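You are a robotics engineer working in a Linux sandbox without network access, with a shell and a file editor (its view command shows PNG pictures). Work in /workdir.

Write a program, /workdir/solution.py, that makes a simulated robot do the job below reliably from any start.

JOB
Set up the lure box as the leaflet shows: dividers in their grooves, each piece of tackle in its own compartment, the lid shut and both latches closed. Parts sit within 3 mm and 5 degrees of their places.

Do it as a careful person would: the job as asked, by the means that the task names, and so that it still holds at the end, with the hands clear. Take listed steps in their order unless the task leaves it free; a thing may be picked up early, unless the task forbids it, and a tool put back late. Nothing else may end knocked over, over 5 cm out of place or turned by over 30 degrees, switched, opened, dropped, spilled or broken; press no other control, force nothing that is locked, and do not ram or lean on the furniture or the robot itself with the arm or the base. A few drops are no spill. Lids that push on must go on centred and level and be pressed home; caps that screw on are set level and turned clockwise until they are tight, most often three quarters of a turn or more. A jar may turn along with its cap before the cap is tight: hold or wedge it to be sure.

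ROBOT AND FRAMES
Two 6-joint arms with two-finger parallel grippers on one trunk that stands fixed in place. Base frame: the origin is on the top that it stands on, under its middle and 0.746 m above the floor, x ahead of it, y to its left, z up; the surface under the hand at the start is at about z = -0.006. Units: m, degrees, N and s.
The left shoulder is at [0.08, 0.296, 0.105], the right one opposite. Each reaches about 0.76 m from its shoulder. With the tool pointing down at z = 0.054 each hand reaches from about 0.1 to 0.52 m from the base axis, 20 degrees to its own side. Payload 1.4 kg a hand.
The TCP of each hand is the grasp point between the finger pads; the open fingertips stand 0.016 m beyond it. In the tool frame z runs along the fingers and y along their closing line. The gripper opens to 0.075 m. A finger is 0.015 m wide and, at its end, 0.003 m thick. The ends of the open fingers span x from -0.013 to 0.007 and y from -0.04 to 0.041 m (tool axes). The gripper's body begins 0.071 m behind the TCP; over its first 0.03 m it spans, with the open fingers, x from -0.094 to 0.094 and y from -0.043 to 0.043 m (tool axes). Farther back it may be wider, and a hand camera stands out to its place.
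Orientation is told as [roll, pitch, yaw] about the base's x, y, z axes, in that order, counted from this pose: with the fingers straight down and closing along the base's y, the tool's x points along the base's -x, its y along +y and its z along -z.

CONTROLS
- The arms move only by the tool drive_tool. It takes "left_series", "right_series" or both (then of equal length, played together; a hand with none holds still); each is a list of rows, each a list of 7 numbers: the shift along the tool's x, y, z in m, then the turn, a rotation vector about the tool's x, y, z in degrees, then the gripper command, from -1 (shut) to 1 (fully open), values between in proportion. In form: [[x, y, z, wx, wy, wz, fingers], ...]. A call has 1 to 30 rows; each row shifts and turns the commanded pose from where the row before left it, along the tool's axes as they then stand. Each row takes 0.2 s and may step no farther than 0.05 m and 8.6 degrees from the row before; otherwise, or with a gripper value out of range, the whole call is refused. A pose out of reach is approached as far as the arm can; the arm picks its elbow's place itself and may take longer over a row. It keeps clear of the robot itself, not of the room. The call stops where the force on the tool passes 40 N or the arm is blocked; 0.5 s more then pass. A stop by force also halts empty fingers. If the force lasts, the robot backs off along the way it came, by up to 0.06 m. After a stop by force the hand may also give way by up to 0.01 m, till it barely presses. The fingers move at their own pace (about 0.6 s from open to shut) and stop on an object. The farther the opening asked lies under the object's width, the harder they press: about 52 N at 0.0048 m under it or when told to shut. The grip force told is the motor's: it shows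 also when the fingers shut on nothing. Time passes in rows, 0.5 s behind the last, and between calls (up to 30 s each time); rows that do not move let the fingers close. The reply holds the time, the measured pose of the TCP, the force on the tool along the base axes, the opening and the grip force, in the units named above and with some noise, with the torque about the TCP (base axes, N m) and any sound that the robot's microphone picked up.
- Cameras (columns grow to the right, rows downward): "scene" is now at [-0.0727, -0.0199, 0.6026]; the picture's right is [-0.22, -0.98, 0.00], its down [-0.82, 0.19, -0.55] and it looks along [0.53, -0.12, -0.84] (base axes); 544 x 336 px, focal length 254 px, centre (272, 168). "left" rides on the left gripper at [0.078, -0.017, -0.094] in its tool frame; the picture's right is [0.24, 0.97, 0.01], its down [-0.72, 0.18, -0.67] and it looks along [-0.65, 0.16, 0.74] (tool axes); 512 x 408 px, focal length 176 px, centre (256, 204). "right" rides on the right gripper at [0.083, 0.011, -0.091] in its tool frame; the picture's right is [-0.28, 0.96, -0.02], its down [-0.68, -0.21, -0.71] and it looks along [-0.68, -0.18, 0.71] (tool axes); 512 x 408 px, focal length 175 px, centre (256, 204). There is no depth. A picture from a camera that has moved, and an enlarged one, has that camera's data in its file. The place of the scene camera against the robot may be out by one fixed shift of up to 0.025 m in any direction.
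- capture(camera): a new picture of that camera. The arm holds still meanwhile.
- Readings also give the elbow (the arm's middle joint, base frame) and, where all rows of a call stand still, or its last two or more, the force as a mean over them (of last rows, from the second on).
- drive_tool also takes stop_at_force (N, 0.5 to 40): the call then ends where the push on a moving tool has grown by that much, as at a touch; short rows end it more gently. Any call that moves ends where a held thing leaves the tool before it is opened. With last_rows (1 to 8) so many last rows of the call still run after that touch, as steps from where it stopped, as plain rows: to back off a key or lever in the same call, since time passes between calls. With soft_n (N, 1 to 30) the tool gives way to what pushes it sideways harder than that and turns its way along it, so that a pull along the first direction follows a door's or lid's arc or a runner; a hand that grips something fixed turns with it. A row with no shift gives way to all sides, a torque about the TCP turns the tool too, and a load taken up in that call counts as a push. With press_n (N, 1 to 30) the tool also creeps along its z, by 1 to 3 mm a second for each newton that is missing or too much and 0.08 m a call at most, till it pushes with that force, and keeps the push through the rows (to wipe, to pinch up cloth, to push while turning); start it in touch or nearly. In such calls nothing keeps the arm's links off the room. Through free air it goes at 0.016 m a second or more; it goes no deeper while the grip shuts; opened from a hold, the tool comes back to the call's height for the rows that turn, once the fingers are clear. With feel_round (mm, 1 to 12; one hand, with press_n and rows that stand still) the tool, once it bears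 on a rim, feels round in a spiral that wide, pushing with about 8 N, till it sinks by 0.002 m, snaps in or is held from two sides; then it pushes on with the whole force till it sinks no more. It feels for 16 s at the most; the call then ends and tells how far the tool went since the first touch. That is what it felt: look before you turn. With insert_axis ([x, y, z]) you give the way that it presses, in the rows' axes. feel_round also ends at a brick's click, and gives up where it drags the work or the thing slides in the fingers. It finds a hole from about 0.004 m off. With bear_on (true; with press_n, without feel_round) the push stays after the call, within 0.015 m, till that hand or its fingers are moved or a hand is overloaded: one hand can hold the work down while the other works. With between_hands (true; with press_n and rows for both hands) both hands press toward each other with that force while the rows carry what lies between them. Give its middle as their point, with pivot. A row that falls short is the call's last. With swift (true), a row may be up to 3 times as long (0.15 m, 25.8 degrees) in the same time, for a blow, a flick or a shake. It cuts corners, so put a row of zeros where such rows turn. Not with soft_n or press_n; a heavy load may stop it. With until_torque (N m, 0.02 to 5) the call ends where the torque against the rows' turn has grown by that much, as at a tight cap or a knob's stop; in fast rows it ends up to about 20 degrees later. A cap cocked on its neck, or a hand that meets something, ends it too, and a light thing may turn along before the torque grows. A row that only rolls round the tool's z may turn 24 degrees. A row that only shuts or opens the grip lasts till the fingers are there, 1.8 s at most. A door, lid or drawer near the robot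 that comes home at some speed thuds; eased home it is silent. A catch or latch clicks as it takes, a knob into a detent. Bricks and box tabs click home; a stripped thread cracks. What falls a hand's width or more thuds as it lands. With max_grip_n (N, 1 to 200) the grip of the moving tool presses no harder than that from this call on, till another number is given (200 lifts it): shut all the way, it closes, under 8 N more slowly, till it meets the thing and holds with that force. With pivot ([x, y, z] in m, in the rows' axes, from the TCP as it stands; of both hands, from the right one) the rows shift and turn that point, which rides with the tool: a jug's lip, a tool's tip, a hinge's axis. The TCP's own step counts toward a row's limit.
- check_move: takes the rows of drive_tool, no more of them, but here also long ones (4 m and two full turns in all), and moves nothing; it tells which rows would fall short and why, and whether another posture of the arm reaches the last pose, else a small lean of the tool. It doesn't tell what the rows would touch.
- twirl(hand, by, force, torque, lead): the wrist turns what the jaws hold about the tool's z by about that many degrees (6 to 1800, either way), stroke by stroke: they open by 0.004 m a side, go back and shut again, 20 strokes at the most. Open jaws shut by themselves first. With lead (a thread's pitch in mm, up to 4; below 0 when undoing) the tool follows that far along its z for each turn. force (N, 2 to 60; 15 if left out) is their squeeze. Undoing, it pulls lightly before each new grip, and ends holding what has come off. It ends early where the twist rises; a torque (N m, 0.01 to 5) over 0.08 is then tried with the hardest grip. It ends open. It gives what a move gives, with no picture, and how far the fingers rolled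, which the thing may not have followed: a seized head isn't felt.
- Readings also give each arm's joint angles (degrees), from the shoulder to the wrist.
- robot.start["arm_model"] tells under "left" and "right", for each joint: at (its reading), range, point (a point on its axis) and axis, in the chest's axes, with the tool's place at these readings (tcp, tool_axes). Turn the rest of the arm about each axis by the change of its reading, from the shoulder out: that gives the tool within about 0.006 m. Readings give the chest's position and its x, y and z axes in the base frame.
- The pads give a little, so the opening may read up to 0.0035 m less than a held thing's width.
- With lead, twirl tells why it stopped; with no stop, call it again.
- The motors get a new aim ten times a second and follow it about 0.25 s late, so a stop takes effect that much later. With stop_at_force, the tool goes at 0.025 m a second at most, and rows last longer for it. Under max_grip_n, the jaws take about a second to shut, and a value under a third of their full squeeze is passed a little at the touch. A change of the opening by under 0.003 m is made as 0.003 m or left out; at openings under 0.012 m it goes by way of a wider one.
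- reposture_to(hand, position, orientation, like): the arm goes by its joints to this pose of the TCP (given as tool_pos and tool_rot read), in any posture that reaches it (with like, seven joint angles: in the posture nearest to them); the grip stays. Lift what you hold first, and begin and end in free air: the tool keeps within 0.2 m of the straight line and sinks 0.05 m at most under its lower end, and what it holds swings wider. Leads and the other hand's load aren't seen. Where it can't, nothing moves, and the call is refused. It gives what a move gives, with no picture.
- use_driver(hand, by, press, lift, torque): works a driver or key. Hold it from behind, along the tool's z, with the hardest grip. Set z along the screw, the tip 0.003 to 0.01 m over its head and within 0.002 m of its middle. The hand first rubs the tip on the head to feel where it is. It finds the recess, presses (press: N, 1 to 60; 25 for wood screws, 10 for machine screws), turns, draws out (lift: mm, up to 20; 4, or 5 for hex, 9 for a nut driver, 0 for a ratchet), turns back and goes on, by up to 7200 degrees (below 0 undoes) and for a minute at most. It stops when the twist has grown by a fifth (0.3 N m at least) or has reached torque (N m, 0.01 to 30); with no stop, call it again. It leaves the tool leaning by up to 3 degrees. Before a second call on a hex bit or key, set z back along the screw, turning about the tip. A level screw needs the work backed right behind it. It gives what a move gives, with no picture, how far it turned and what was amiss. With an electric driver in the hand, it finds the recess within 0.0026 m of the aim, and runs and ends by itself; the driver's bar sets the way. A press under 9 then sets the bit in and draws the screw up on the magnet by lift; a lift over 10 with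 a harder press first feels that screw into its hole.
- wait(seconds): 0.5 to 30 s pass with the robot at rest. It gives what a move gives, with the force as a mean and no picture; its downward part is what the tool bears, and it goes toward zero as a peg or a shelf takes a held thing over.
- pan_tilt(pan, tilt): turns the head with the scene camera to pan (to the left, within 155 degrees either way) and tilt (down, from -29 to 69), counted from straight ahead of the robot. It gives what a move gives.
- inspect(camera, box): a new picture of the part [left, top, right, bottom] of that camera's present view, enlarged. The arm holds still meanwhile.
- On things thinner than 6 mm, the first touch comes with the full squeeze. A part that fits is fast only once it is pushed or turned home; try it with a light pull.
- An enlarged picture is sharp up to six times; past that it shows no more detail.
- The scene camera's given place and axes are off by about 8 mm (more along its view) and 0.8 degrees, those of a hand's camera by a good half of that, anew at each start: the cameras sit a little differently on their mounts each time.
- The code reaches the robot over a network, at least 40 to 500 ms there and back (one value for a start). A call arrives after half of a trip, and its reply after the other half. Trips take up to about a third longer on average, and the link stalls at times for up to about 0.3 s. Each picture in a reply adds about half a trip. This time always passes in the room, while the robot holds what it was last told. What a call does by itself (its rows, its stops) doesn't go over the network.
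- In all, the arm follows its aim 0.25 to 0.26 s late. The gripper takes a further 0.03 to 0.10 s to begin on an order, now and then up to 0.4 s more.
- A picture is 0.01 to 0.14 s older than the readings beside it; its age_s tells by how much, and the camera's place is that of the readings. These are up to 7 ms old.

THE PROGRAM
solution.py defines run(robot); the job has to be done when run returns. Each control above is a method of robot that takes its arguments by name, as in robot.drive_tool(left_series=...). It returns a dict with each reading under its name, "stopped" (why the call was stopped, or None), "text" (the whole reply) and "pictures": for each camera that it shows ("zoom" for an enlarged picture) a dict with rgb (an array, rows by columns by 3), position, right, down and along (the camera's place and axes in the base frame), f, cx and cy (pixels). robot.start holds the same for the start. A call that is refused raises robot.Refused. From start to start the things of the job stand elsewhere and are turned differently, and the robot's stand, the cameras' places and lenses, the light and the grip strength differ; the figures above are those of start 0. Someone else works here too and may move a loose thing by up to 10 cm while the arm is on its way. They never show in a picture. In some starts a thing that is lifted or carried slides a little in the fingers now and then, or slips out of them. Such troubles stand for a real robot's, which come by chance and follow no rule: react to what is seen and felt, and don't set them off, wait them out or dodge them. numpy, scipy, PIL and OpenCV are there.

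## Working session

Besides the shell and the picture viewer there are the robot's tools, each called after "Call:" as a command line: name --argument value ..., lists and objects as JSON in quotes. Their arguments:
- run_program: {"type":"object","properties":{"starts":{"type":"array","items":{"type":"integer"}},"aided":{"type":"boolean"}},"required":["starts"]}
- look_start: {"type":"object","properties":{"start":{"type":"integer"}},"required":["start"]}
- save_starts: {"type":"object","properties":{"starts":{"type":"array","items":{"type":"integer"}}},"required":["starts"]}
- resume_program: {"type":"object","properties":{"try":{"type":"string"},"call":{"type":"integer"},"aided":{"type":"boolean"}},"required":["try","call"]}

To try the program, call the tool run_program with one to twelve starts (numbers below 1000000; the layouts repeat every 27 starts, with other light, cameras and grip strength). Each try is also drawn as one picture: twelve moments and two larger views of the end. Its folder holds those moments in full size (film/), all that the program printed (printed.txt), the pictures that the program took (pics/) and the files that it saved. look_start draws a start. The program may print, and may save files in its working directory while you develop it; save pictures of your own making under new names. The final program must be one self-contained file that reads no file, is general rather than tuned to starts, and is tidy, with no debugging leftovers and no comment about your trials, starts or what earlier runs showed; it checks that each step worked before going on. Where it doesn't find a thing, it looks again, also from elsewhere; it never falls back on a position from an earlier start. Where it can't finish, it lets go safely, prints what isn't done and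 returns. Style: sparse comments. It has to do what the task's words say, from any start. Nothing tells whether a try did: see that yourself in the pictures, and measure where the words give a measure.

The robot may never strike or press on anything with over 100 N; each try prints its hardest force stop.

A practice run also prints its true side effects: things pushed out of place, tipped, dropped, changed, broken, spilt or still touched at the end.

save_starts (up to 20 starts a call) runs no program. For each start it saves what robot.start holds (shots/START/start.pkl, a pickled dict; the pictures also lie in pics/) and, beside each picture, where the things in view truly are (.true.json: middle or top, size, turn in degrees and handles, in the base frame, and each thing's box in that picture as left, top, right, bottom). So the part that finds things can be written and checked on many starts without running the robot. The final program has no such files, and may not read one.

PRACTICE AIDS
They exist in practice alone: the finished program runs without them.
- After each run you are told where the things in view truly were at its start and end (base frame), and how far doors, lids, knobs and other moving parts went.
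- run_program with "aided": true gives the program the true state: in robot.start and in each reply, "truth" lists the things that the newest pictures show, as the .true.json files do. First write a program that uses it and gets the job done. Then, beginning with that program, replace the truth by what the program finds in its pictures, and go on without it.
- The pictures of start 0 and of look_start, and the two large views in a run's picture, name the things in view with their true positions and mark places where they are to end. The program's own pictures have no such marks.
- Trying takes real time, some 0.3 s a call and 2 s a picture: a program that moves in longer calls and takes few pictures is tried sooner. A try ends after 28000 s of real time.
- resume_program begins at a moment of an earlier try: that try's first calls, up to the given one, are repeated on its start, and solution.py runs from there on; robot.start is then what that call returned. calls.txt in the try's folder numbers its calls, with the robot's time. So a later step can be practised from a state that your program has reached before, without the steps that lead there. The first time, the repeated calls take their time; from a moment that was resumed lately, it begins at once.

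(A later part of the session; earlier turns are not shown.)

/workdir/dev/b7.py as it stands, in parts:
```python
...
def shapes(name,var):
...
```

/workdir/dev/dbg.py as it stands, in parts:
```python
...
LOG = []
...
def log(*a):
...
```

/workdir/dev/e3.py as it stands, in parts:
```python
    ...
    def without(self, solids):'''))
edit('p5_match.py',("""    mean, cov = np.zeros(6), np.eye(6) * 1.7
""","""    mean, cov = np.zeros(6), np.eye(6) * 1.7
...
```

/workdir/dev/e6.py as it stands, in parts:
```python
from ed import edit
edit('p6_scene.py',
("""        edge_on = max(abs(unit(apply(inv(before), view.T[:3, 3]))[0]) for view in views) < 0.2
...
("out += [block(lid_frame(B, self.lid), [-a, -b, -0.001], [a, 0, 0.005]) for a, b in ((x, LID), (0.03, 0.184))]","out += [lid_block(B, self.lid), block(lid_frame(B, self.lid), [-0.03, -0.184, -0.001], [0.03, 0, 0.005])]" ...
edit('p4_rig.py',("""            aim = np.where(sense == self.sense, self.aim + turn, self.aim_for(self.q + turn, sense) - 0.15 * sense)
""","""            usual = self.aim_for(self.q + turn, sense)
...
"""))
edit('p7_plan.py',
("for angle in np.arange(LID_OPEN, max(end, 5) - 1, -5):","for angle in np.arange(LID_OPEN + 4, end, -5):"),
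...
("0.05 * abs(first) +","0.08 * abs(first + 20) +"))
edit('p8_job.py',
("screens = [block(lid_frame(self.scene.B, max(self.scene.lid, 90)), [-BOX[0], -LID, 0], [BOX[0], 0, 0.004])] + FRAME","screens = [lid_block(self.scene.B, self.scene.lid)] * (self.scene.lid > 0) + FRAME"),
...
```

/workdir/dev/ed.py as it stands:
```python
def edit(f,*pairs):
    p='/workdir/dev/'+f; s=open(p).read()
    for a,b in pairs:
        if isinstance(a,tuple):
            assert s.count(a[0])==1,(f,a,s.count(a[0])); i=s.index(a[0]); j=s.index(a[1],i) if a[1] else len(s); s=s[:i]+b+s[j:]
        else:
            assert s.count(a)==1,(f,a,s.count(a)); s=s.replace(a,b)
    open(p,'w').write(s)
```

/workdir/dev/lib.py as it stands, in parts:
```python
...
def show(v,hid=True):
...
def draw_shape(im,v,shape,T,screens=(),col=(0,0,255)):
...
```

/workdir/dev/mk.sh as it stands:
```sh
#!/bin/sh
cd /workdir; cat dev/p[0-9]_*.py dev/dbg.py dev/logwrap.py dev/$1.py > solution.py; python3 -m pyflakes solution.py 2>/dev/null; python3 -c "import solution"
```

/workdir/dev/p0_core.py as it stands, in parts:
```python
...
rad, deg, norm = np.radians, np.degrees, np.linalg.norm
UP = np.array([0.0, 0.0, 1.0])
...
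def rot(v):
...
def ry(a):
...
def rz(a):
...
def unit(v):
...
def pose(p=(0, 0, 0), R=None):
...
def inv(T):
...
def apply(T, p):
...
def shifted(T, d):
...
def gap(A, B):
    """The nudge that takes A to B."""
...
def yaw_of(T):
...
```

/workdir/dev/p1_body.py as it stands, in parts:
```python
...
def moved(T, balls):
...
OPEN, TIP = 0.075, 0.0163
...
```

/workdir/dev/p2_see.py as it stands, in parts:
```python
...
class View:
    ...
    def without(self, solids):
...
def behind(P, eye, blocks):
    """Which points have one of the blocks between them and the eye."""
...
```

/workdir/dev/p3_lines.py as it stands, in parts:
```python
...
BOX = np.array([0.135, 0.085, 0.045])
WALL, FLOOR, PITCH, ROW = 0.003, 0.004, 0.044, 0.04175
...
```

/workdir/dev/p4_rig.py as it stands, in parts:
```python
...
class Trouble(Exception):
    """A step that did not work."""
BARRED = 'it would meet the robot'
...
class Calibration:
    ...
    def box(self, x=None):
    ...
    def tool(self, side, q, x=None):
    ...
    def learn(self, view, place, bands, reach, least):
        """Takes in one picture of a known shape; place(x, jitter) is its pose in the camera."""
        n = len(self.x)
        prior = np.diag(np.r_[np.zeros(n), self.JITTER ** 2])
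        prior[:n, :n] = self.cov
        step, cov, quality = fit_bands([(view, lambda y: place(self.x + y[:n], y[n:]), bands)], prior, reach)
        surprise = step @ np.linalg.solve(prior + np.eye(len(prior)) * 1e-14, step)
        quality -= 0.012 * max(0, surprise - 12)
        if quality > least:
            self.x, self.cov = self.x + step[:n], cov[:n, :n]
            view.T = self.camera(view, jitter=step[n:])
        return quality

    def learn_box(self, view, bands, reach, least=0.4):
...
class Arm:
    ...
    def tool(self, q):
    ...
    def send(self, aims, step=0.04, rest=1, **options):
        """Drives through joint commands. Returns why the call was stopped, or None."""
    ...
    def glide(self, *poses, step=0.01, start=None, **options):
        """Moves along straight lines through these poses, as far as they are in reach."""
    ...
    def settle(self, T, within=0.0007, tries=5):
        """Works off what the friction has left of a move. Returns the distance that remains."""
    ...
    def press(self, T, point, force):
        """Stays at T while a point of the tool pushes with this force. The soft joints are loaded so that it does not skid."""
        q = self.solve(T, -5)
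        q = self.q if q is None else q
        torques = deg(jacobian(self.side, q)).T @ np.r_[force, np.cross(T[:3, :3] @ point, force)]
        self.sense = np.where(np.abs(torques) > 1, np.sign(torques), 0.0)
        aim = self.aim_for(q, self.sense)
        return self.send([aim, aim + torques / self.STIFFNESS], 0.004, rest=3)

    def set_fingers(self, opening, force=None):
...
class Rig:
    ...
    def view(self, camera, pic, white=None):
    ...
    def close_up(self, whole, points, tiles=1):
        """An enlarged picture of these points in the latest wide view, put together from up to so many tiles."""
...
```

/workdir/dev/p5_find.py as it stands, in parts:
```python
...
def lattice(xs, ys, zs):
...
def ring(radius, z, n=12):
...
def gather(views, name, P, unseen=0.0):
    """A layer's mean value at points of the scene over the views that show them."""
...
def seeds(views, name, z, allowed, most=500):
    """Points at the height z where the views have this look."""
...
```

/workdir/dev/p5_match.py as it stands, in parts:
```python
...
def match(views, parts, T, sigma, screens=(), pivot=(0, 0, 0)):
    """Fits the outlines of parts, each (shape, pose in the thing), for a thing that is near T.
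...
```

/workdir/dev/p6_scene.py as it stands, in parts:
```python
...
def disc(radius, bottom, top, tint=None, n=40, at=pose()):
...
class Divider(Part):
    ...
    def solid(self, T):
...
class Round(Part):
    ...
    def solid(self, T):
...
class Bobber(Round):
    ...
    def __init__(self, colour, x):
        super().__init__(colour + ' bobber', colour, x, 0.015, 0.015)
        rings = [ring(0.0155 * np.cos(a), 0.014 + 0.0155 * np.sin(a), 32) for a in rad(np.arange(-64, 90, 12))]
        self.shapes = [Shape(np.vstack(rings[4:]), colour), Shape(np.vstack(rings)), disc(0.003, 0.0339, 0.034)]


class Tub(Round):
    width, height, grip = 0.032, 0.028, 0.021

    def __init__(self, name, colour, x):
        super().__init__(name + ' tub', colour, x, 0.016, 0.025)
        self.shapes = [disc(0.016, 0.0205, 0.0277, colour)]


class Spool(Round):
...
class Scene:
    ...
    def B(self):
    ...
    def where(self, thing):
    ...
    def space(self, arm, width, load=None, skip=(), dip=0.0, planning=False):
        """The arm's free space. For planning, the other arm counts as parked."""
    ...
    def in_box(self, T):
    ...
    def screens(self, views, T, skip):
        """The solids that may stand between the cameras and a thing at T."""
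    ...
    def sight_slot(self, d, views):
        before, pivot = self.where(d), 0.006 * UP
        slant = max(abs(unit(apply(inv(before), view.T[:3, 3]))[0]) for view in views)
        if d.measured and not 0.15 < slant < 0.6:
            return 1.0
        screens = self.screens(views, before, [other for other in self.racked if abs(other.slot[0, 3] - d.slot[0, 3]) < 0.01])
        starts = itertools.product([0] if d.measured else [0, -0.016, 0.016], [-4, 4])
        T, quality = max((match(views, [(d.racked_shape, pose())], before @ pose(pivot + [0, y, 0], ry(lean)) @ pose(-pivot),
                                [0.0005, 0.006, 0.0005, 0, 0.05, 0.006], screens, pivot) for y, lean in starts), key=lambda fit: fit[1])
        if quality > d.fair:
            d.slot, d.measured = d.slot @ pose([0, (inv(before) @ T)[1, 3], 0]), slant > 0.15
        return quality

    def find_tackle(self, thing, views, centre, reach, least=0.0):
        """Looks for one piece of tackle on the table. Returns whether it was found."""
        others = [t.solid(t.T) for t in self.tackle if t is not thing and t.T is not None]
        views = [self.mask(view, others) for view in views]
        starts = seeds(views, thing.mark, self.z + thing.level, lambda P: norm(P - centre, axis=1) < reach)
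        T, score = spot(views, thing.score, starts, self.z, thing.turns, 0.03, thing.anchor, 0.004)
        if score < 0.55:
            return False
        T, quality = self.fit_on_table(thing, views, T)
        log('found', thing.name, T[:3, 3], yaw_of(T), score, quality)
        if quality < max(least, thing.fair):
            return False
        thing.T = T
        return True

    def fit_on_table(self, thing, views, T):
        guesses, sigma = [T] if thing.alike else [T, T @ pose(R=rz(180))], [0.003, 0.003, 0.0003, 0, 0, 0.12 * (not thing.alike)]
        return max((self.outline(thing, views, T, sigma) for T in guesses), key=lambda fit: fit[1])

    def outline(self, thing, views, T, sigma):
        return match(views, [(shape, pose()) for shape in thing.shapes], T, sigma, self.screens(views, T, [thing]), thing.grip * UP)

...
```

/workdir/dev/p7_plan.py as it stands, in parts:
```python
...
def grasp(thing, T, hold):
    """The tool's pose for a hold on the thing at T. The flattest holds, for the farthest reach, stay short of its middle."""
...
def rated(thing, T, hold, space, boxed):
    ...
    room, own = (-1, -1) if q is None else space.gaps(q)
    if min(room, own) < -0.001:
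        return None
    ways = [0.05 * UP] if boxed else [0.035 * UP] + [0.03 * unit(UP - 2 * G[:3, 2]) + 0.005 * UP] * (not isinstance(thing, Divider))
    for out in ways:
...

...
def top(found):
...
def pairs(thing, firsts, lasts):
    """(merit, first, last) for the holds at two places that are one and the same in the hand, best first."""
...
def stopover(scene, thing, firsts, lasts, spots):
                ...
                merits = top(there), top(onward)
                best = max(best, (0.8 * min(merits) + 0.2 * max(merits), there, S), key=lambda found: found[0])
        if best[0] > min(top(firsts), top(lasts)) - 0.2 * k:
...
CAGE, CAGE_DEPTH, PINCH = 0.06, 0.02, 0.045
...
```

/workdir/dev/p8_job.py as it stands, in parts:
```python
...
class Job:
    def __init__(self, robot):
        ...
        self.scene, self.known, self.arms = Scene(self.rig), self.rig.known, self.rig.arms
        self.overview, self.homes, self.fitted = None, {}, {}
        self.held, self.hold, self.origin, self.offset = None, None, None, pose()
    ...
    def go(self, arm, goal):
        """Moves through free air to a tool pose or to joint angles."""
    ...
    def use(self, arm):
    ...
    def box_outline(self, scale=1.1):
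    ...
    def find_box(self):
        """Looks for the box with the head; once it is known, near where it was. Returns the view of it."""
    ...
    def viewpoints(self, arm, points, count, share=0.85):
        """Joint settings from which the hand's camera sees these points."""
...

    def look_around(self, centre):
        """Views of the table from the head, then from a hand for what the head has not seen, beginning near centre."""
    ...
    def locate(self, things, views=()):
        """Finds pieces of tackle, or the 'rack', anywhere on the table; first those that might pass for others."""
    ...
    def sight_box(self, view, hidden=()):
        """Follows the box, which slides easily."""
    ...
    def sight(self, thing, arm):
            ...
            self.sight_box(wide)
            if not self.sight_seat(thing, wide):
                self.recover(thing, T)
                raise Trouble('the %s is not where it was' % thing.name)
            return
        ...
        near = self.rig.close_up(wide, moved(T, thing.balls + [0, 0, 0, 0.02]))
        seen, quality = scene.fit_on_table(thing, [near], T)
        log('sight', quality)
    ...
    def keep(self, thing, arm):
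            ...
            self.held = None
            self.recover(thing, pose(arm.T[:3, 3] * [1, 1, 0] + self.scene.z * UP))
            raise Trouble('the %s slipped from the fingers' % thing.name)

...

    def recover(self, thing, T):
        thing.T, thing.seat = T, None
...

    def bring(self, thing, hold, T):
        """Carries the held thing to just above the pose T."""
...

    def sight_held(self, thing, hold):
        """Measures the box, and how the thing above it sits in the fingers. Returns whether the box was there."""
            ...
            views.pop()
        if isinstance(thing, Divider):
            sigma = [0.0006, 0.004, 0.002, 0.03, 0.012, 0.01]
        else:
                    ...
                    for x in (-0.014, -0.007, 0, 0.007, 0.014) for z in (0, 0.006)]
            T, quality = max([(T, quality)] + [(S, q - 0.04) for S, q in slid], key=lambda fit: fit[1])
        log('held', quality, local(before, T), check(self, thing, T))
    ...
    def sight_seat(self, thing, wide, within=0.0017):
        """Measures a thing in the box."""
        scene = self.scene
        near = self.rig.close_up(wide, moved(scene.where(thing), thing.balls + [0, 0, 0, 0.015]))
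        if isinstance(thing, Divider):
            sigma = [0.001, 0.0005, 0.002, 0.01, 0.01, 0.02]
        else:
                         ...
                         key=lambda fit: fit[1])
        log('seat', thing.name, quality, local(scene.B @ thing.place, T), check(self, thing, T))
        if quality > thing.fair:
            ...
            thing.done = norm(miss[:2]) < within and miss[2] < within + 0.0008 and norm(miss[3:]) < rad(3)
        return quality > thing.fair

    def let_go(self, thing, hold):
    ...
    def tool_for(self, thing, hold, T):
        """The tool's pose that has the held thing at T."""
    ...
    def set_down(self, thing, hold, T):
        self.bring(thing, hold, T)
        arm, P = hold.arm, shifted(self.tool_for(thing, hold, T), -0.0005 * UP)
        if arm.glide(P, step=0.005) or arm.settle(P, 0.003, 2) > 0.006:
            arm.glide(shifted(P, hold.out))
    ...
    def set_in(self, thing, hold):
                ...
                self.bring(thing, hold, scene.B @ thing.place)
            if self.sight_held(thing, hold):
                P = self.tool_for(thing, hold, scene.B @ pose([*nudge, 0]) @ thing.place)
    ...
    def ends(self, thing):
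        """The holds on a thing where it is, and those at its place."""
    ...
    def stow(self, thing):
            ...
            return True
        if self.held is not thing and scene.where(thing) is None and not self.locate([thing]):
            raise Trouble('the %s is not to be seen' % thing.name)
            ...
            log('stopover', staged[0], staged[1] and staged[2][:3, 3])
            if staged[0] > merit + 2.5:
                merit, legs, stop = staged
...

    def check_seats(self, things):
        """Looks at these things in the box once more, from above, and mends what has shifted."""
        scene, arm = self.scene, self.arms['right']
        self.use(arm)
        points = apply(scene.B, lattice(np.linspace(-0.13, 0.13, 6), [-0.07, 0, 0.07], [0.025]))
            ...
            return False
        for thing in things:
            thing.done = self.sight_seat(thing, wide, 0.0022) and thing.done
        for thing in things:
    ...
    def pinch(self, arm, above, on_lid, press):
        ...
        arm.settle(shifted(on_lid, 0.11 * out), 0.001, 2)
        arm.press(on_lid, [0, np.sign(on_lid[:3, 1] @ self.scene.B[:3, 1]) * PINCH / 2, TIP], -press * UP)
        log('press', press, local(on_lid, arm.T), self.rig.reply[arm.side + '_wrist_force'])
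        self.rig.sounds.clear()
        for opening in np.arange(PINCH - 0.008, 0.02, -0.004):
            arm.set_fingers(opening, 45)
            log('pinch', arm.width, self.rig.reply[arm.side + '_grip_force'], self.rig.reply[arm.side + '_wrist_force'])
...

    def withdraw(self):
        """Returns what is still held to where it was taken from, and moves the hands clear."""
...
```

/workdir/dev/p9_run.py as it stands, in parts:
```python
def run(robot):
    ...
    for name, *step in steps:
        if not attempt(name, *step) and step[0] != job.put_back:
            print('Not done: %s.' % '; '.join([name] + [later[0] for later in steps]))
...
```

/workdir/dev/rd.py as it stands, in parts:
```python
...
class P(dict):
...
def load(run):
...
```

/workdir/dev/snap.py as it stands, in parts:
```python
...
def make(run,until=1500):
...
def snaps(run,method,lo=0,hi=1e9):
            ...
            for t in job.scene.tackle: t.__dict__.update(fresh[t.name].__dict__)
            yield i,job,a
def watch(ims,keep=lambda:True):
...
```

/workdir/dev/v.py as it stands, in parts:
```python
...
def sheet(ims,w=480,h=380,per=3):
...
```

```bash
cd /workdir/dev; python3 - <<'E'
from rd import *
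L=load('037_start242')
for n,nm,kw,d in L:
    if 429<=n<=445 and nm=='drive_tool': print(n,len(kw['right_series']),d['right_tool_pos'],d['right_tool_rot'],d['right_wrist_force'],d['right_gripper_width'],d['right_grip_force'],np.round(d['right_joint angles']))
E
python3 v.py 037_start242 444 445 478
```

```text
429 4 [0.6263, -0.4287, 0.0694] [-0.2, -35.1, -1.6] [1.1, 0.4, 2.6] 0.0455 0.1 [-14.  53.   0.  45.  48.  83. -10.]
432 11 [0.622, -0.4489, 0.0309] [0.1, -33.6, -3.0] [10.9, -3.1, 1.5] 0.0455 0.1 [-16.  55.   0.  50.  43.  83. -11.]
433 2 [0.6245, -0.4445, 0.0199] [0.0, -32.9, -2.6] [-9.0, 2.1, 0.1] 0.0455 0.2 [-16.  56.   0.  49.  43.  83. -11.]
434 2 [0.6209, -0.4443, 0.0207] [-0.1, -32.0, -2.2] [-1.3, -0.7, -3.4] 0.0455 0.1 [-16.  56.   0.  49.  44.  83. -11.]
435 2 [0.6212, -0.442, 0.0215] [-0.2, -32.1, -2.1] [8.4, -2.9, -0.3] 0.0455 0.2 [-15.  56.   0.  49.  44.  83. -11.]
436 1 [0.6223, -0.4433, 0.0272] [-0.6, -32.8, -2.0] [13.5, -4.2, 1.5] 0.0299 11.4 [-15.  55.   0.  49.  44.  83. -11.]
437 2 [0.6222, -0.4433, 0.0271] [-0.6, -32.7, -2.0] [13.6, -4.8, 0.9] 0.0299 11.1 [-15.  55.   0.  49.  44.  83. -11.]
438 10 [0.6236, -0.4447, 0.0615] [0.0, -33.3, -2.6] [-13.6, 4.7, -2.9] 0.0299 11.8 [-16.  56.   0.  40.  51.  83. -11.]
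439 16 [0.3244, -0.5758, 0.059] [-2.5, -31.7, -1.7] [4.6, -4.8, 0.8] 0.0299 11.4 [-51.  11.   0. 109.  36.  68. -44.]
440 14 [0.3266, -0.5715, 0.0253] [-2.5, -31.1, -0.9] [-1.5, -1.8, 2.9] 0.0299 11.8 [-50.  14.   0. 114.  29.  69. -44.]
441 1 [0.3267, -0.5717, 0.0253] [-2.5, -31.1, -0.9] [-1.7, -0.6, 2.8] 0.038 0.0 [-50.  14.   0. 114.  29.  69. -44.]
442 8 [0.3277, -0.5699, 0.0532] [-2.8, -31.2, -0.6] [-0.2, -0.2, -3.1] 0.038 0.1 [-50.  11.   0. 111.  34.  69. -44.]
443 5 [0.3306, -0.5688, 0.0565] [-2.4, -16.4, -1.7] [-4.8, 4.5, -0.5] 0.0448 0.1 [-44.  20.   0.  96.  50.  81. -41.]
```

View /tmp/a.png

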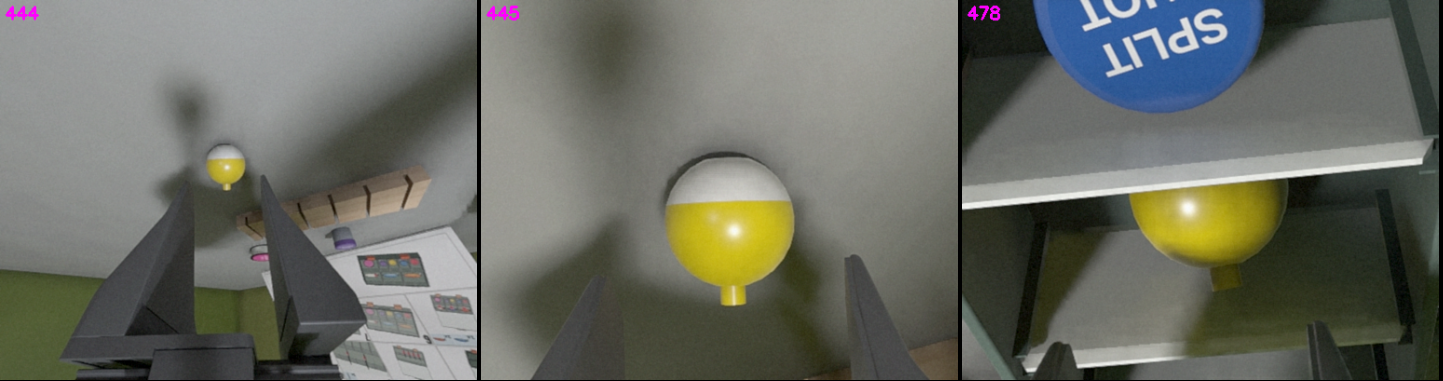

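```bash
cd /workdir/dev; grep -n "^def seeds" -A22 p5_find.py; grep -n "^def spot" -A22 p5_find.py; grep -n "^def round_score" -A28 p5_find.py; grep -n "^def apart" -A5 p0_core.py; grep -n "^def yaw_of" -A3 p0_core.py
```

```text
91:def seeds(views, name, z, allowed, most=500):
92-    """Points at the height z where the views have this look."""
93-    P = np.vstack([view.on_level(np.argwhere((layer(view, name) > 0.5) & (view.hidden == 0))[:, ::-1], z) for view in views])
94-    P = P[allowed(P)]
95-    for cell in (0.003, 0.006, 0.012, 0.024, 0.048):
96-        P = P[np.unique(np.round(P[:, :2] / cell) @ [1, 1e4], return_index=True)[1]]
97-        if len(P) <= most:
98-            break
99-    return P
100-
101-
102-def spot(views, score, starts, z, turns, size, anchor=(0, 0), spread=0.01):
103-    """The pose on the table z that scores best, and its score.
104-
105-    score(read) rates many poses at once; read(layer, points, unseen) gives the layer at points of the thing.
106-    The search begins with the thing's anchor at each of the starts, in so many turns.
107-    """
108-    rng = np.random.default_rng(0)
109-
110-    def placed(X, points):
111-        c, s = np.cos(X[:, 2:]), np.sin(X[:, 2:])
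112-        x, y = points[:, 0] - anchor[0], points[:, 1] - anchor[1]
113-        return np.dstack([X[:, :1] + c * x - s * y, X[:, 1:2] + s * x + c * y, 0 * c + z + points[:, 2]])
102:def spot(views, score, starts, z, turns, size, anchor=(0, 0), spread=0.01):
103-    """The pose on the table z that scores best, and its score.
104-
105-    score(read) rates many poses at once; read(layer, points, unseen) gives the layer at points of the thing.
106-    The search begins with the thing's anchor at each of the starts, in so many turns.
107-    """
108-    rng = np.random.default_rng(0)
109-
110-    def placed(X, points):
111-        c, s = np.cos(X[:, 2:]), np.sin(X[:, 2:])
112-        x, y = points[:, 0] - anchor[0], points[:, 1] - anchor[1]
113-        return np.dstack([X[:, :1] + c * x - s * y, X[:, 1:2] + s * x + c * y, 0 * c + z + points[:, 2]])
114-
115-    def rate(X):
116-        return score(lambda name, points, unseen=0.0: gather(views, name, placed(X, points), unseen))
117-
118-    if not len(starts):
119-        return None, -1.0
120-    X = np.repeat(np.asarray(starts, float), turns, axis=0)
121-    X[:, 2] = (np.arange(len(X)) + np.repeat(rng.random(len(starts)), turns)) * 2 * np.pi / turns * (turns > 1)
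122-    step = np.array([spread, spread, min(np.pi / turns, 2 * spread / size) * (turns > 1)])
123-    for keep in (60, 40, 25, 15, 10, 6, 4, 3, 1):
124-        values = np.concatenate([rate(part) for part in np.array_split(X, len(X) // 1000 + 1)])
188:def round_score(colour, radius, z):
189-    def score(read):
190-        inside = np.vstack([ring(0.8 * radius, z), ring(0.4 * radius, z, 5)])
191-        around_it = ring(1.5 * radius + 0.004, z, 16)
192-        return (read(colour, inside, 0.3).mean(1) - 3 * read(colour, around_it).mean(1) -
193-                0.4 * (1 - read('pale', ring(radius + 0.028, 0.01), 0.8).mean(1)))
194-    return score
195-
196-
197-def bait_score(colour):
198-    def score(read):
199-        flanks = np.vstack([lattice([-0.02, -0.007, 0.007, 0.02], [-0.02, 0.02], [0.009]), lattice([-0.041, 0.041], [0], [0.009])])
200-        bare = 0.4 * (1 - read('pale', flanks * [1.4, 1.7, 1], 0.8).mean(1))
201-        if colour != 'white':
202-            body = np.vstack([lattice(np.linspace(-0.028, 0.028, 9), [0], [0.01]), lattice([-0.012, 0, 0.012], [-0.006, 0.006], [0.01])])
203-            return read(colour, body, 0.3).mean(1) - 1.5 * read(colour, flanks).mean(1) - bare
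204-        head = read('red', lattice([-0.026, -0.021], [-0.004, 0, 0.004], [0.01]), 0.2).mean(1)
205-        along = np.linspace(-0.011, 0.021, 5)
206-        body, sides = lattice(along, [-0.002, 0.002], [0.012]), lattice(along, [-0.013, 0.013], [0.006])
207-        relief = np.clip(read('light', body) - read('light', sides), -0.3, 0.3).mean(1)
208-        return head * (0.3 + 0.4 * read('pale', body, 0.5).mean(1) + 1.5 * relief) - 2 * read('red', np.vstack([flanks, sides])).mean(1) - bare
209-    return score
83:def apart(A, B):
84-    """The distance between two poses, with a turn counted as its way at 5 cm from the axis."""
85-    return norm(gap(A, B) * [1, 1, 1, 0.05, 0.05, 0.05])
86-
87-
88-def yaw_of(T):
88:def yaw_of(T):
89-    return deg(np.arctan2(T[1, 0], T[0, 0]))
90-
91-
```

```bash
cd /workdir/dev; python3 - <<'E'
from ed import edit
edit('p6_scene.py',
(("    def fit_on_table(self","    def outline(self"),'''    def find_in_box(self, thing, view):
        """The likeliest pose of a piece of tackle in the box."""
        others = [t.solid(self.where(t)) for t in self.tackle if t is not thing and t.seat is not None]
        starts = seeds([view.without(others)], thing.mark, self.z + FLOOR + thing.level,
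                       lambda P: (np.abs(apply(inv(self.B), P)) < BOX - 0.008).all(1), 12)
        guesses = [pose(p, self.B[:3, :3] @ rz(yaw)) @ pose(-np.r_[thing.anchor, 0])
                   for p in starts for yaw in range(0, 360, 360 if thing.alike else 30)]
        return best_fit(self.fit_lying(thing, [view], T) for T in [self.B @ thing.place] + guesses)[0]

    def fit_lying(self, thing, views, T):
        """Fits a piece of tackle that lies near T, either way round. A bobber may have rolled."""
        middle, sigma = thing.grip * UP, [0.003, 0.0035, 0.0002, 0, 0, 0.1 * (not thing.alike)]
        T = pose([*apply(T, middle)[:2], self.z + FLOOR * self.in_box(T)], rz(yaw_of(T if T[2, 2] > 0.9999 else self.B)))
        fits = [self.outline(thing, views, T @ pose(R=rz(turn)), sigma) for turn in (0, 180)[:2 - thing.alike]]
        if isinstance(thing, Bobber) and fits[0][1] < 0.45:
            for roll in np.vstack([ring(0.7, 0, 6), ring(1.4, 0, 8)]):
                T, quality = self.outline(thing, views, fits[0][0] @ pose(middle, rot(roll)) @ pose(-middle), [0.002] * 3 + [0.25, 0.25, 0])
                fits += [(T, quality - 0.12)] * bool(T[2, 2] < 0.95)
        return best_fit(fits)

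'''),
("self.fit_on_table(thing, views, T)","self.fit_lying(thing, views, T)"),
("""        T, quality = max((match(views, [(d.racked_shape, pose())], before @ pose(pivot + [0, y, 0], ry(lean)) @ pose(-pivot),
                                [0.0005, 0.006, 0.0005, 0, 0.05, 0.006], screens, pivot) for y, lean in starts), key=lambda fit: fit[1])
""","""        T, quality = best_fit(match(views, [(d.racked_shape, pose())], before @ pose(pivot + [0, y, 0], ry(lean)) @ pose(-pivot),
                                    [0.0005, 0.006, 0.0005, 0, 0.05, 0.006], screens, pivot) for y, lean in starts)
"""))
open('p5_match.py','a').write('''

def best_fit(fits):
    return max(fits, key=lambda fit: fit[1])
''')
edit('p7_plan.py',
("    if min(room, own) < -0.001:\n        return None\n","    if T[2, 2] < 0.96:\n        room = min(room, (moved(G, space.hand) @ [0, 0, 1, -1]).min() - apply(T, thing.grip * UP)[2] + thing.grip - 0.003)\n    if min(room, own) < -0.001:\n        return None\n"),
("0.8 * min(merits) + 0.2 * max(merits)","0.9 * min(merits) + 0.1 * max(merits)"))
edit('p4_rig.py',
("        return self.send([aim, aim + torques / self.STIFFNESS], 0.004, rest=3)\n","        stopped = self.send([aim, aim + torques / self.STIFFNESS], 0.004, rest=3)\n        if stopped == BARRED:\n            self.shunned.append(q)\n        return stopped\n"))
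edit('p8_job.py',
("scene.fit_on_table(","scene.fit_lying("),
("                self.recover(thing, T)\n","                thing.seat = None\n"),
("            self.recover(thing, pose(arm.T[:3, 3] * [1, 1, 0] + self.scene.z * UP))\n",""),
(("    def recover(self, thing, T):","    def bring("),'''    def recover(self, thing):
        """Looks for a thing that has got lost, in the box and then on the table. Returns whether it was found."""
        wide, scene, thing.seat = self.look_into_box(), self.scene, thing.place
        if thing in scene.tackle:
            thing.seat = inv(scene.B) @ scene.find_in_box(thing, self.rig.close_up(wide, self.box_outline(1), 4))
        if self.sight_seat(thing, wide) > thing.good:
            return True
        thing.seat, thing.done = None, False
        return thing in scene.tackle and self.locate([thing])

'''),
("scene.where(thing) is None and not self.locate([thing]):","scene.where(thing) is None and not self.recover(thing):"),
(("    def sight_held(self","        if isinstance(thing, Divider):\n            sigma = [0.0006"),'''    def sight_held(self, thing, hold, over_box):
        """Measures how the thing sits in the fingers, and the box if it is below. Returns False if the box has gone."""
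        arm, G = hold.arm, grasp(thing, pose(), hold)
        before = arm.T @ self.offset @ inv(G)
        near, load = moved(before, thing.balls + [0, 0, 0, 0.015]), [thing.solid(before)]
        wide = self.rig.wide(arm.side)
        if over_box and not self.sight_box(wide, load):
            self.find_box()
            return False
        views = [self.rig.close_up(wide, near)]
        if over_box:
            views.append(self.rig.close_up(self.rig.wide('scene'), np.vstack([near[:, :3], self.box_outline()]), 2))
            if not self.sight_box(views[1], load):
                views.pop()
'''),
("max([(T, quality)] + [(S, q - 0.04) for S, q in slid], key=lambda fit: fit[1])","best_fit([(T, quality)] + [(S, q - 0.04) for S, q in slid])"),
("if self.sight_held(thing, hold):","if self.sight_held(thing, hold, True):"),
(("        \"\"\"Measures a thing in the box.\"\"\"","        log('seat'"),'''        """Measures a thing in the box. Returns how well its outline fits."""
        scene, T = self.scene, self.scene.where(thing)
        near = self.rig.close_up(wide, moved(T, thing.balls + [0, 0, 0, 0.015]))
        if isinstance(thing, Divider):
            T, quality = scene.outline(thing, [near], T, [0.001, 0.0005, 0.002, 0.01, 0.01, 0.02])
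        else:
            T, quality = scene.fit_lying(thing, [near], T)
'''),
("        return quality > thing.fair\n","        return quality\n"),
("            if not self.sight_seat(thing, wide):","            if self.sight_seat(thing, wide) <= thing.fair:"),
("self.sight_seat(thing, wide, 0.0022) and thing.done","self.sight_seat(thing, wide, 0.0022) > thing.fair and thing.done"),
("        arm, P = hold.arm, shifted(self.tool_for(thing, hold, T), -0.0005 * UP)\n        if arm.glide(P, step=0.005) or arm.settle(P, 0.003, 2) > 0.006:",
 "        self.sight_held(thing, hold, False)\n        arm, P = hold.arm, self.tool_for(thing, hold, T)\n        if arm.glide(shifted(P, 0.01 * UP), shifted(P, -0.0015 * UP), step=0.005, rest=3) or gap(P, arm.T)[2] > 0.007:"),
(("    def check_seats(self","        for thing in things:\n            thing.done"),'''    def check_seats(self, things):
        """Looks at these things in the box once more, and mends what has shifted."""
        wide = self.look_into_box()
'''),
("    def look_around(self",'''    def look_into_box(self):
        scene, arm = self.scene, self.arms['right']
        self.use(arm)
        points = apply(scene.B, lattice(np.linspace(-0.13, 0.13, 6), [-0.07, 0, 0.07], [0.025]))
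        self.go(arm, min(self.viewpoints(arm, points, 40, 1.0) or [arm.q],
                         key=lambda q: norm((arm.tool(q) @ self.known.mount[arm.side])[:3, 3] - scene.B[:3, 3] - 0.27 * UP)))
        wide = self.rig.wide(arm.side)
        if not self.sight_box(wide):
            self.find_box()
            raise Trouble('the box is not where it was')
        return wide

    def look_around(self'''),
("""        arm.press(on_lid, [0, np.sign(on_lid[:3, 1] @ self.scene.B[:3, 1]) * PINCH / 2, TIP], -press * UP)
""","""        stopped = arm.press(on_lid, [0, np.sign(on_lid[:3, 1] @ self.scene.B[:3, 1]) * PINCH / 2, TIP], -press * UP)
"""),
("""        for opening in np.arange(PINCH - 0.008, 0.02, -0.004):
""","""        for opening in [] if stopped else np.arange(PINCH - 0.008, 0.02, -0.004):
"""),
("if staged[0] > merit + 2.5:","if staged[0] > merit + 2:"))
E
cat > k12.py <<'E'
from snap import *
from v import sheet
LOG[:]=[print]; ims=[]
for i,job,(th,arm) in snaps('037_start242','sight',440,480):
    sc=job.scene; T=sc.where(th); wide=job.rig.wide(arm.side)
    if th.seat is not None: job.sight_box(wide)
    near=job.rig.close_up(wide,moved(T,th.balls+[0,0,0,.02])); T,q=sc.fit_lying(th,[near],T); print(i,q,deg(np.arccos(T[2,2])),apply(T,th.grip*UP)-sc.z*UP)
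    im=show(near); [draw_shape(im,near,s,T,sc.screens([near],T,[th]),(0,255,0)) for s in th.shapes]; ims.append(im)
    if th.seat is None: th.T=T
    else: th.seat=inv(sc.B)@T
    f,l=job.ends(th); print(top(f),top(l),top(pairs(th,f,l)),[h[2:5] for h in f[:3]])
sheet(ims)
E
python3 - <<'E'
import snap; snap.make('037_start242',490)
E
python3 k12.py
```

```text
037_start242 490 490 116
443 0.5602140190665564 42.54016723624825 [ 0.3521 -0.5598  0.0142]
6.45388300661506 7.530011749247569 -inf [(40, 0, 330), (30, 0, 330), (20, 0, 330)]
box right 0.566 0.565 [-0.   0.2  0.   0.   0.   0.2]
476 0.5752554940794352 72.33757691607487 [ 0.2988 -0.1616  0.0195]
-inf 7.633102260945875 -inf []
```

View /tmp/a.png

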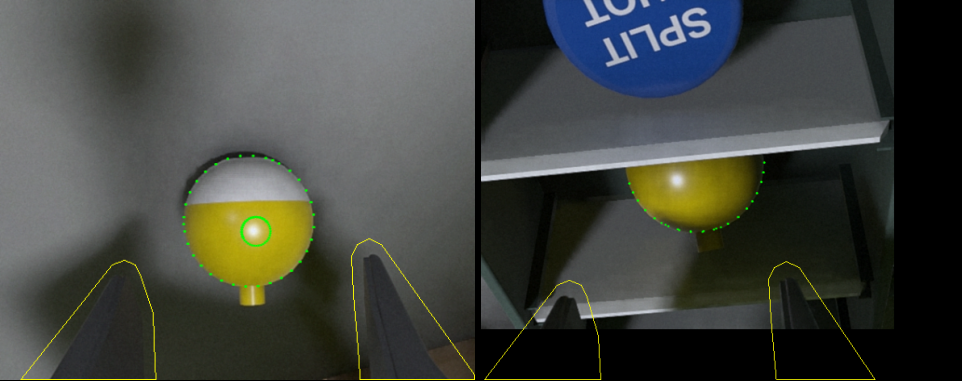

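```bash
cd /workdir/dev; cat > k13.py <<'E'
from snap import *
from v import sheet
ims=[]
def axis_of(sc,thing,view,centre):
    eye=view.T[:3,3]; N=unit(np.random.default_rng(0).normal(size=(1500,3))); screens=sc.screens([view],pose(centre),[thing])
    def coloured(P):
        return (gather([view],thing.mark,P[None],0.4)[0]-0.4)*~behind(P,eye,screens)
    facing=N@unit(eye-centre)
    cap=(N@N.T>-0.3)@(coloured(centre+0.015*N)*np.maximum(facing-0.1,0))/len(N)
    button=coloured(centre+0.0185*N)*(np.abs(facing)<0.45)
    s=cap+0.012*button+0.002*N[:,2]
    return N[np.argmax(s)]
for run in('037_start242','035_start227','035_start234','035_start226','035_start233','034_start224','034_start222'):
  o=[]
  for i,job,(th,arm) in snaps(run,'sight'):
    if not isinstance(th,Bobber): continue
    sc=job.scene; T=sc.where(th); wide=job.rig.wide(arm.side)
    if th.seat is not None: job.sight_box(wide)
    near=job.rig.close_up(wide,moved(T,th.balls+[0,0,0,.02])); T,q=sc.fit_lying(th,[near],T); a=axis_of(sc,th,near,apply(T,th.grip*UP))
    o.append('%d%s q%.2f %d/%d'%(i,'b'*(th.seat is not None),q,deg(np.arccos(a[2])),deg(np.arctan2(a[1],a[0]))))
  print(run,' | '.join(o))
E
python3 k13.py
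```

```text
037_start242 315 q0.63 3/-159 | 334 q0.60 3/-159 | 364b q0.55 67/110 | 367b q0.46 69/111 | 382b q0.52 67/110 | 429 q0.59 10/-9 | 443 q0.56 43/-8 | 476b q0.58 30/-47
035_start227 277 q0.55 10/-84 | 291 q0.62 3/-159 | 321b q0.70 72/39 | 324b q0.76 78/36 | 342b q0.69 73/38 | 395 q0.70 3/-159 | 427b q0.71 72/39
035_start234 216 q0.55 6/98 | 248b q0.49 71/143 | 319 q0.66 3/-159 | 343b q0.65 64/-30
035_start226 282 q0.67 9/-162 | 294 q0.72 3/-159 | 321b q0.57 68/124 | 405 q0.66 10/-84 | 419 q0.75 3/-159 | 448b q0.70 68/-57
035_start233 259 q0.66 3/-159 | 286b q0.69 68/-39 | 369 q0.49 8/74 | 383 q0.65 3/-159 | 412b q0.61 72/-52
034_start224 247 q0.66 3/-159 | 276b q0.75 72/39 | 311 q0.71 7/-163 | 338b q0.67 70/42
034_start222 216 q0.64 9/153 | 249b q0.60 50/-153 | 261b q0.71 41/-142 | 273 q0.69 3/-159 | 304b q0.55 76/131 | 334 q0.75 3/-159 | 366b q0.55 68/117
```

```bash
cd /workdir/dev; python3 - <<'E'
from ed import edit
edit('p6_scene.py',
(("        if isinstance(thing, Bobber) and fits[0][1] < 0.45:","    def outline(self"),'''        if isinstance(thing, Bobber) and fits[0][1] < 0.4:
            screens = self.screens(views, T, [thing])
            centre = apply(match(views, [(thing.shapes[1], pose())], T, sigma, screens)[0], middle)
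            T = pose(centre, thing.rolled(views[0], centre, screens)) @ pose(-middle)
            T, quality = self.outline(thing, views, T, [0.001] * 3 + [0.05, 0.05, 0])
            fits += [(T, quality - 0.1)] * bool(T[2, 2] < 0.92)
        return best_fit(fits)

'''),
("disc(0.003, 0.0339, 0.034)]\n",'''disc(0.003, 0.0339, 0.034)]

    def rolled(self, view, centre, screens):
        """Its turn away from upright, by where its coloured cap and its button show."""
        N, eye = unit(np.random.default_rng(0).normal(size=(1500, 3))), view.T[:3, 3]
        cap, button = ((gather([view], self.mark, P[None], 0.4)[0] - 0.4) * ~behind(P, eye, screens)
                       for P in (centre + 0.015 * N, centre + 0.0185 * N))
        facing = N @ unit(eye - centre)
        axis = N[np.argmax((N @ N.T > -0.3) @ (cap * np.maximum(facing - 0.1, 0)) + 18 * button * (abs(facing) < 0.45) + 3 * N[:, 2])]
        return rot(np.arccos(axis[2]) * unit(np.cross(UP, axis)))
'''))
edit('p8_job.py',
("self.overview, self.homes, self.fitted = None, {}, {}","self.overview, self.homes, self.fitted, self.begun = None, {}, {}, set()"),
("        scene = self.scene\n        if thing.done:\n","        scene = self.scene\n        self.begun.add(thing)\n        if thing.done:\n"),
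("    def withdraw(self):",'''    def can_do_without(self, step):
        """Whether the job goes on after this step has failed, as nothing is missing from the box for it."""
        return step in (self.stow, self.check_seats, self.put_back) and all(
            t.seat is not None and norm(gap(t.seat, t.place)[:3]) < 0.02 for t in self.begun)

    def withdraw(self):'''))
edit('p9_run.py',("step[0] != job.put_back","not job.can_do_without(step[0])"))
edit('snap.py',("            yield i,job,a","            job.__dict__.setdefault('begun',set())\n            yield i,job,a"))
E
cat >> k12.py <<'E'
E
python3 k12.py
```

```text
443 0.4133468006603013 41.92622092394457 [ 0.3523 -0.5598  0.0139]
8.851679240407638 7.530011749247569 -inf [(-45, 0, 0), (-48, 0, 0), (-51, 0, 0)]
box right 0.566 0.565 [-0.   0.2  0.   0.   0.   0.2]
476 0.2664609747042318 27.970116708072315 [ 0.299  -0.162   0.0188]
8.069873116826255 7.633102260945875 -inf [(10, 0, 120), (-42, 0, 300), (-42, 20, 300)]
```

```bash
cd /workdir/dev; python3 - <<'E'
from ed import edit
edit('p7_plan.py',("(moved(G, space.hand) @ [0, 0, 1, -1]).min() - apply(T, thing.grip * UP)[2] + thing.grip - 0.003)","3 * ((moved(G, space.hand) @ [0, 0, 1, -1]).min() - apply(T, thing.grip * UP)[2] + thing.grip - 0.002))"))
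E
sh mk.sh r10
```

```text
(no output)
```

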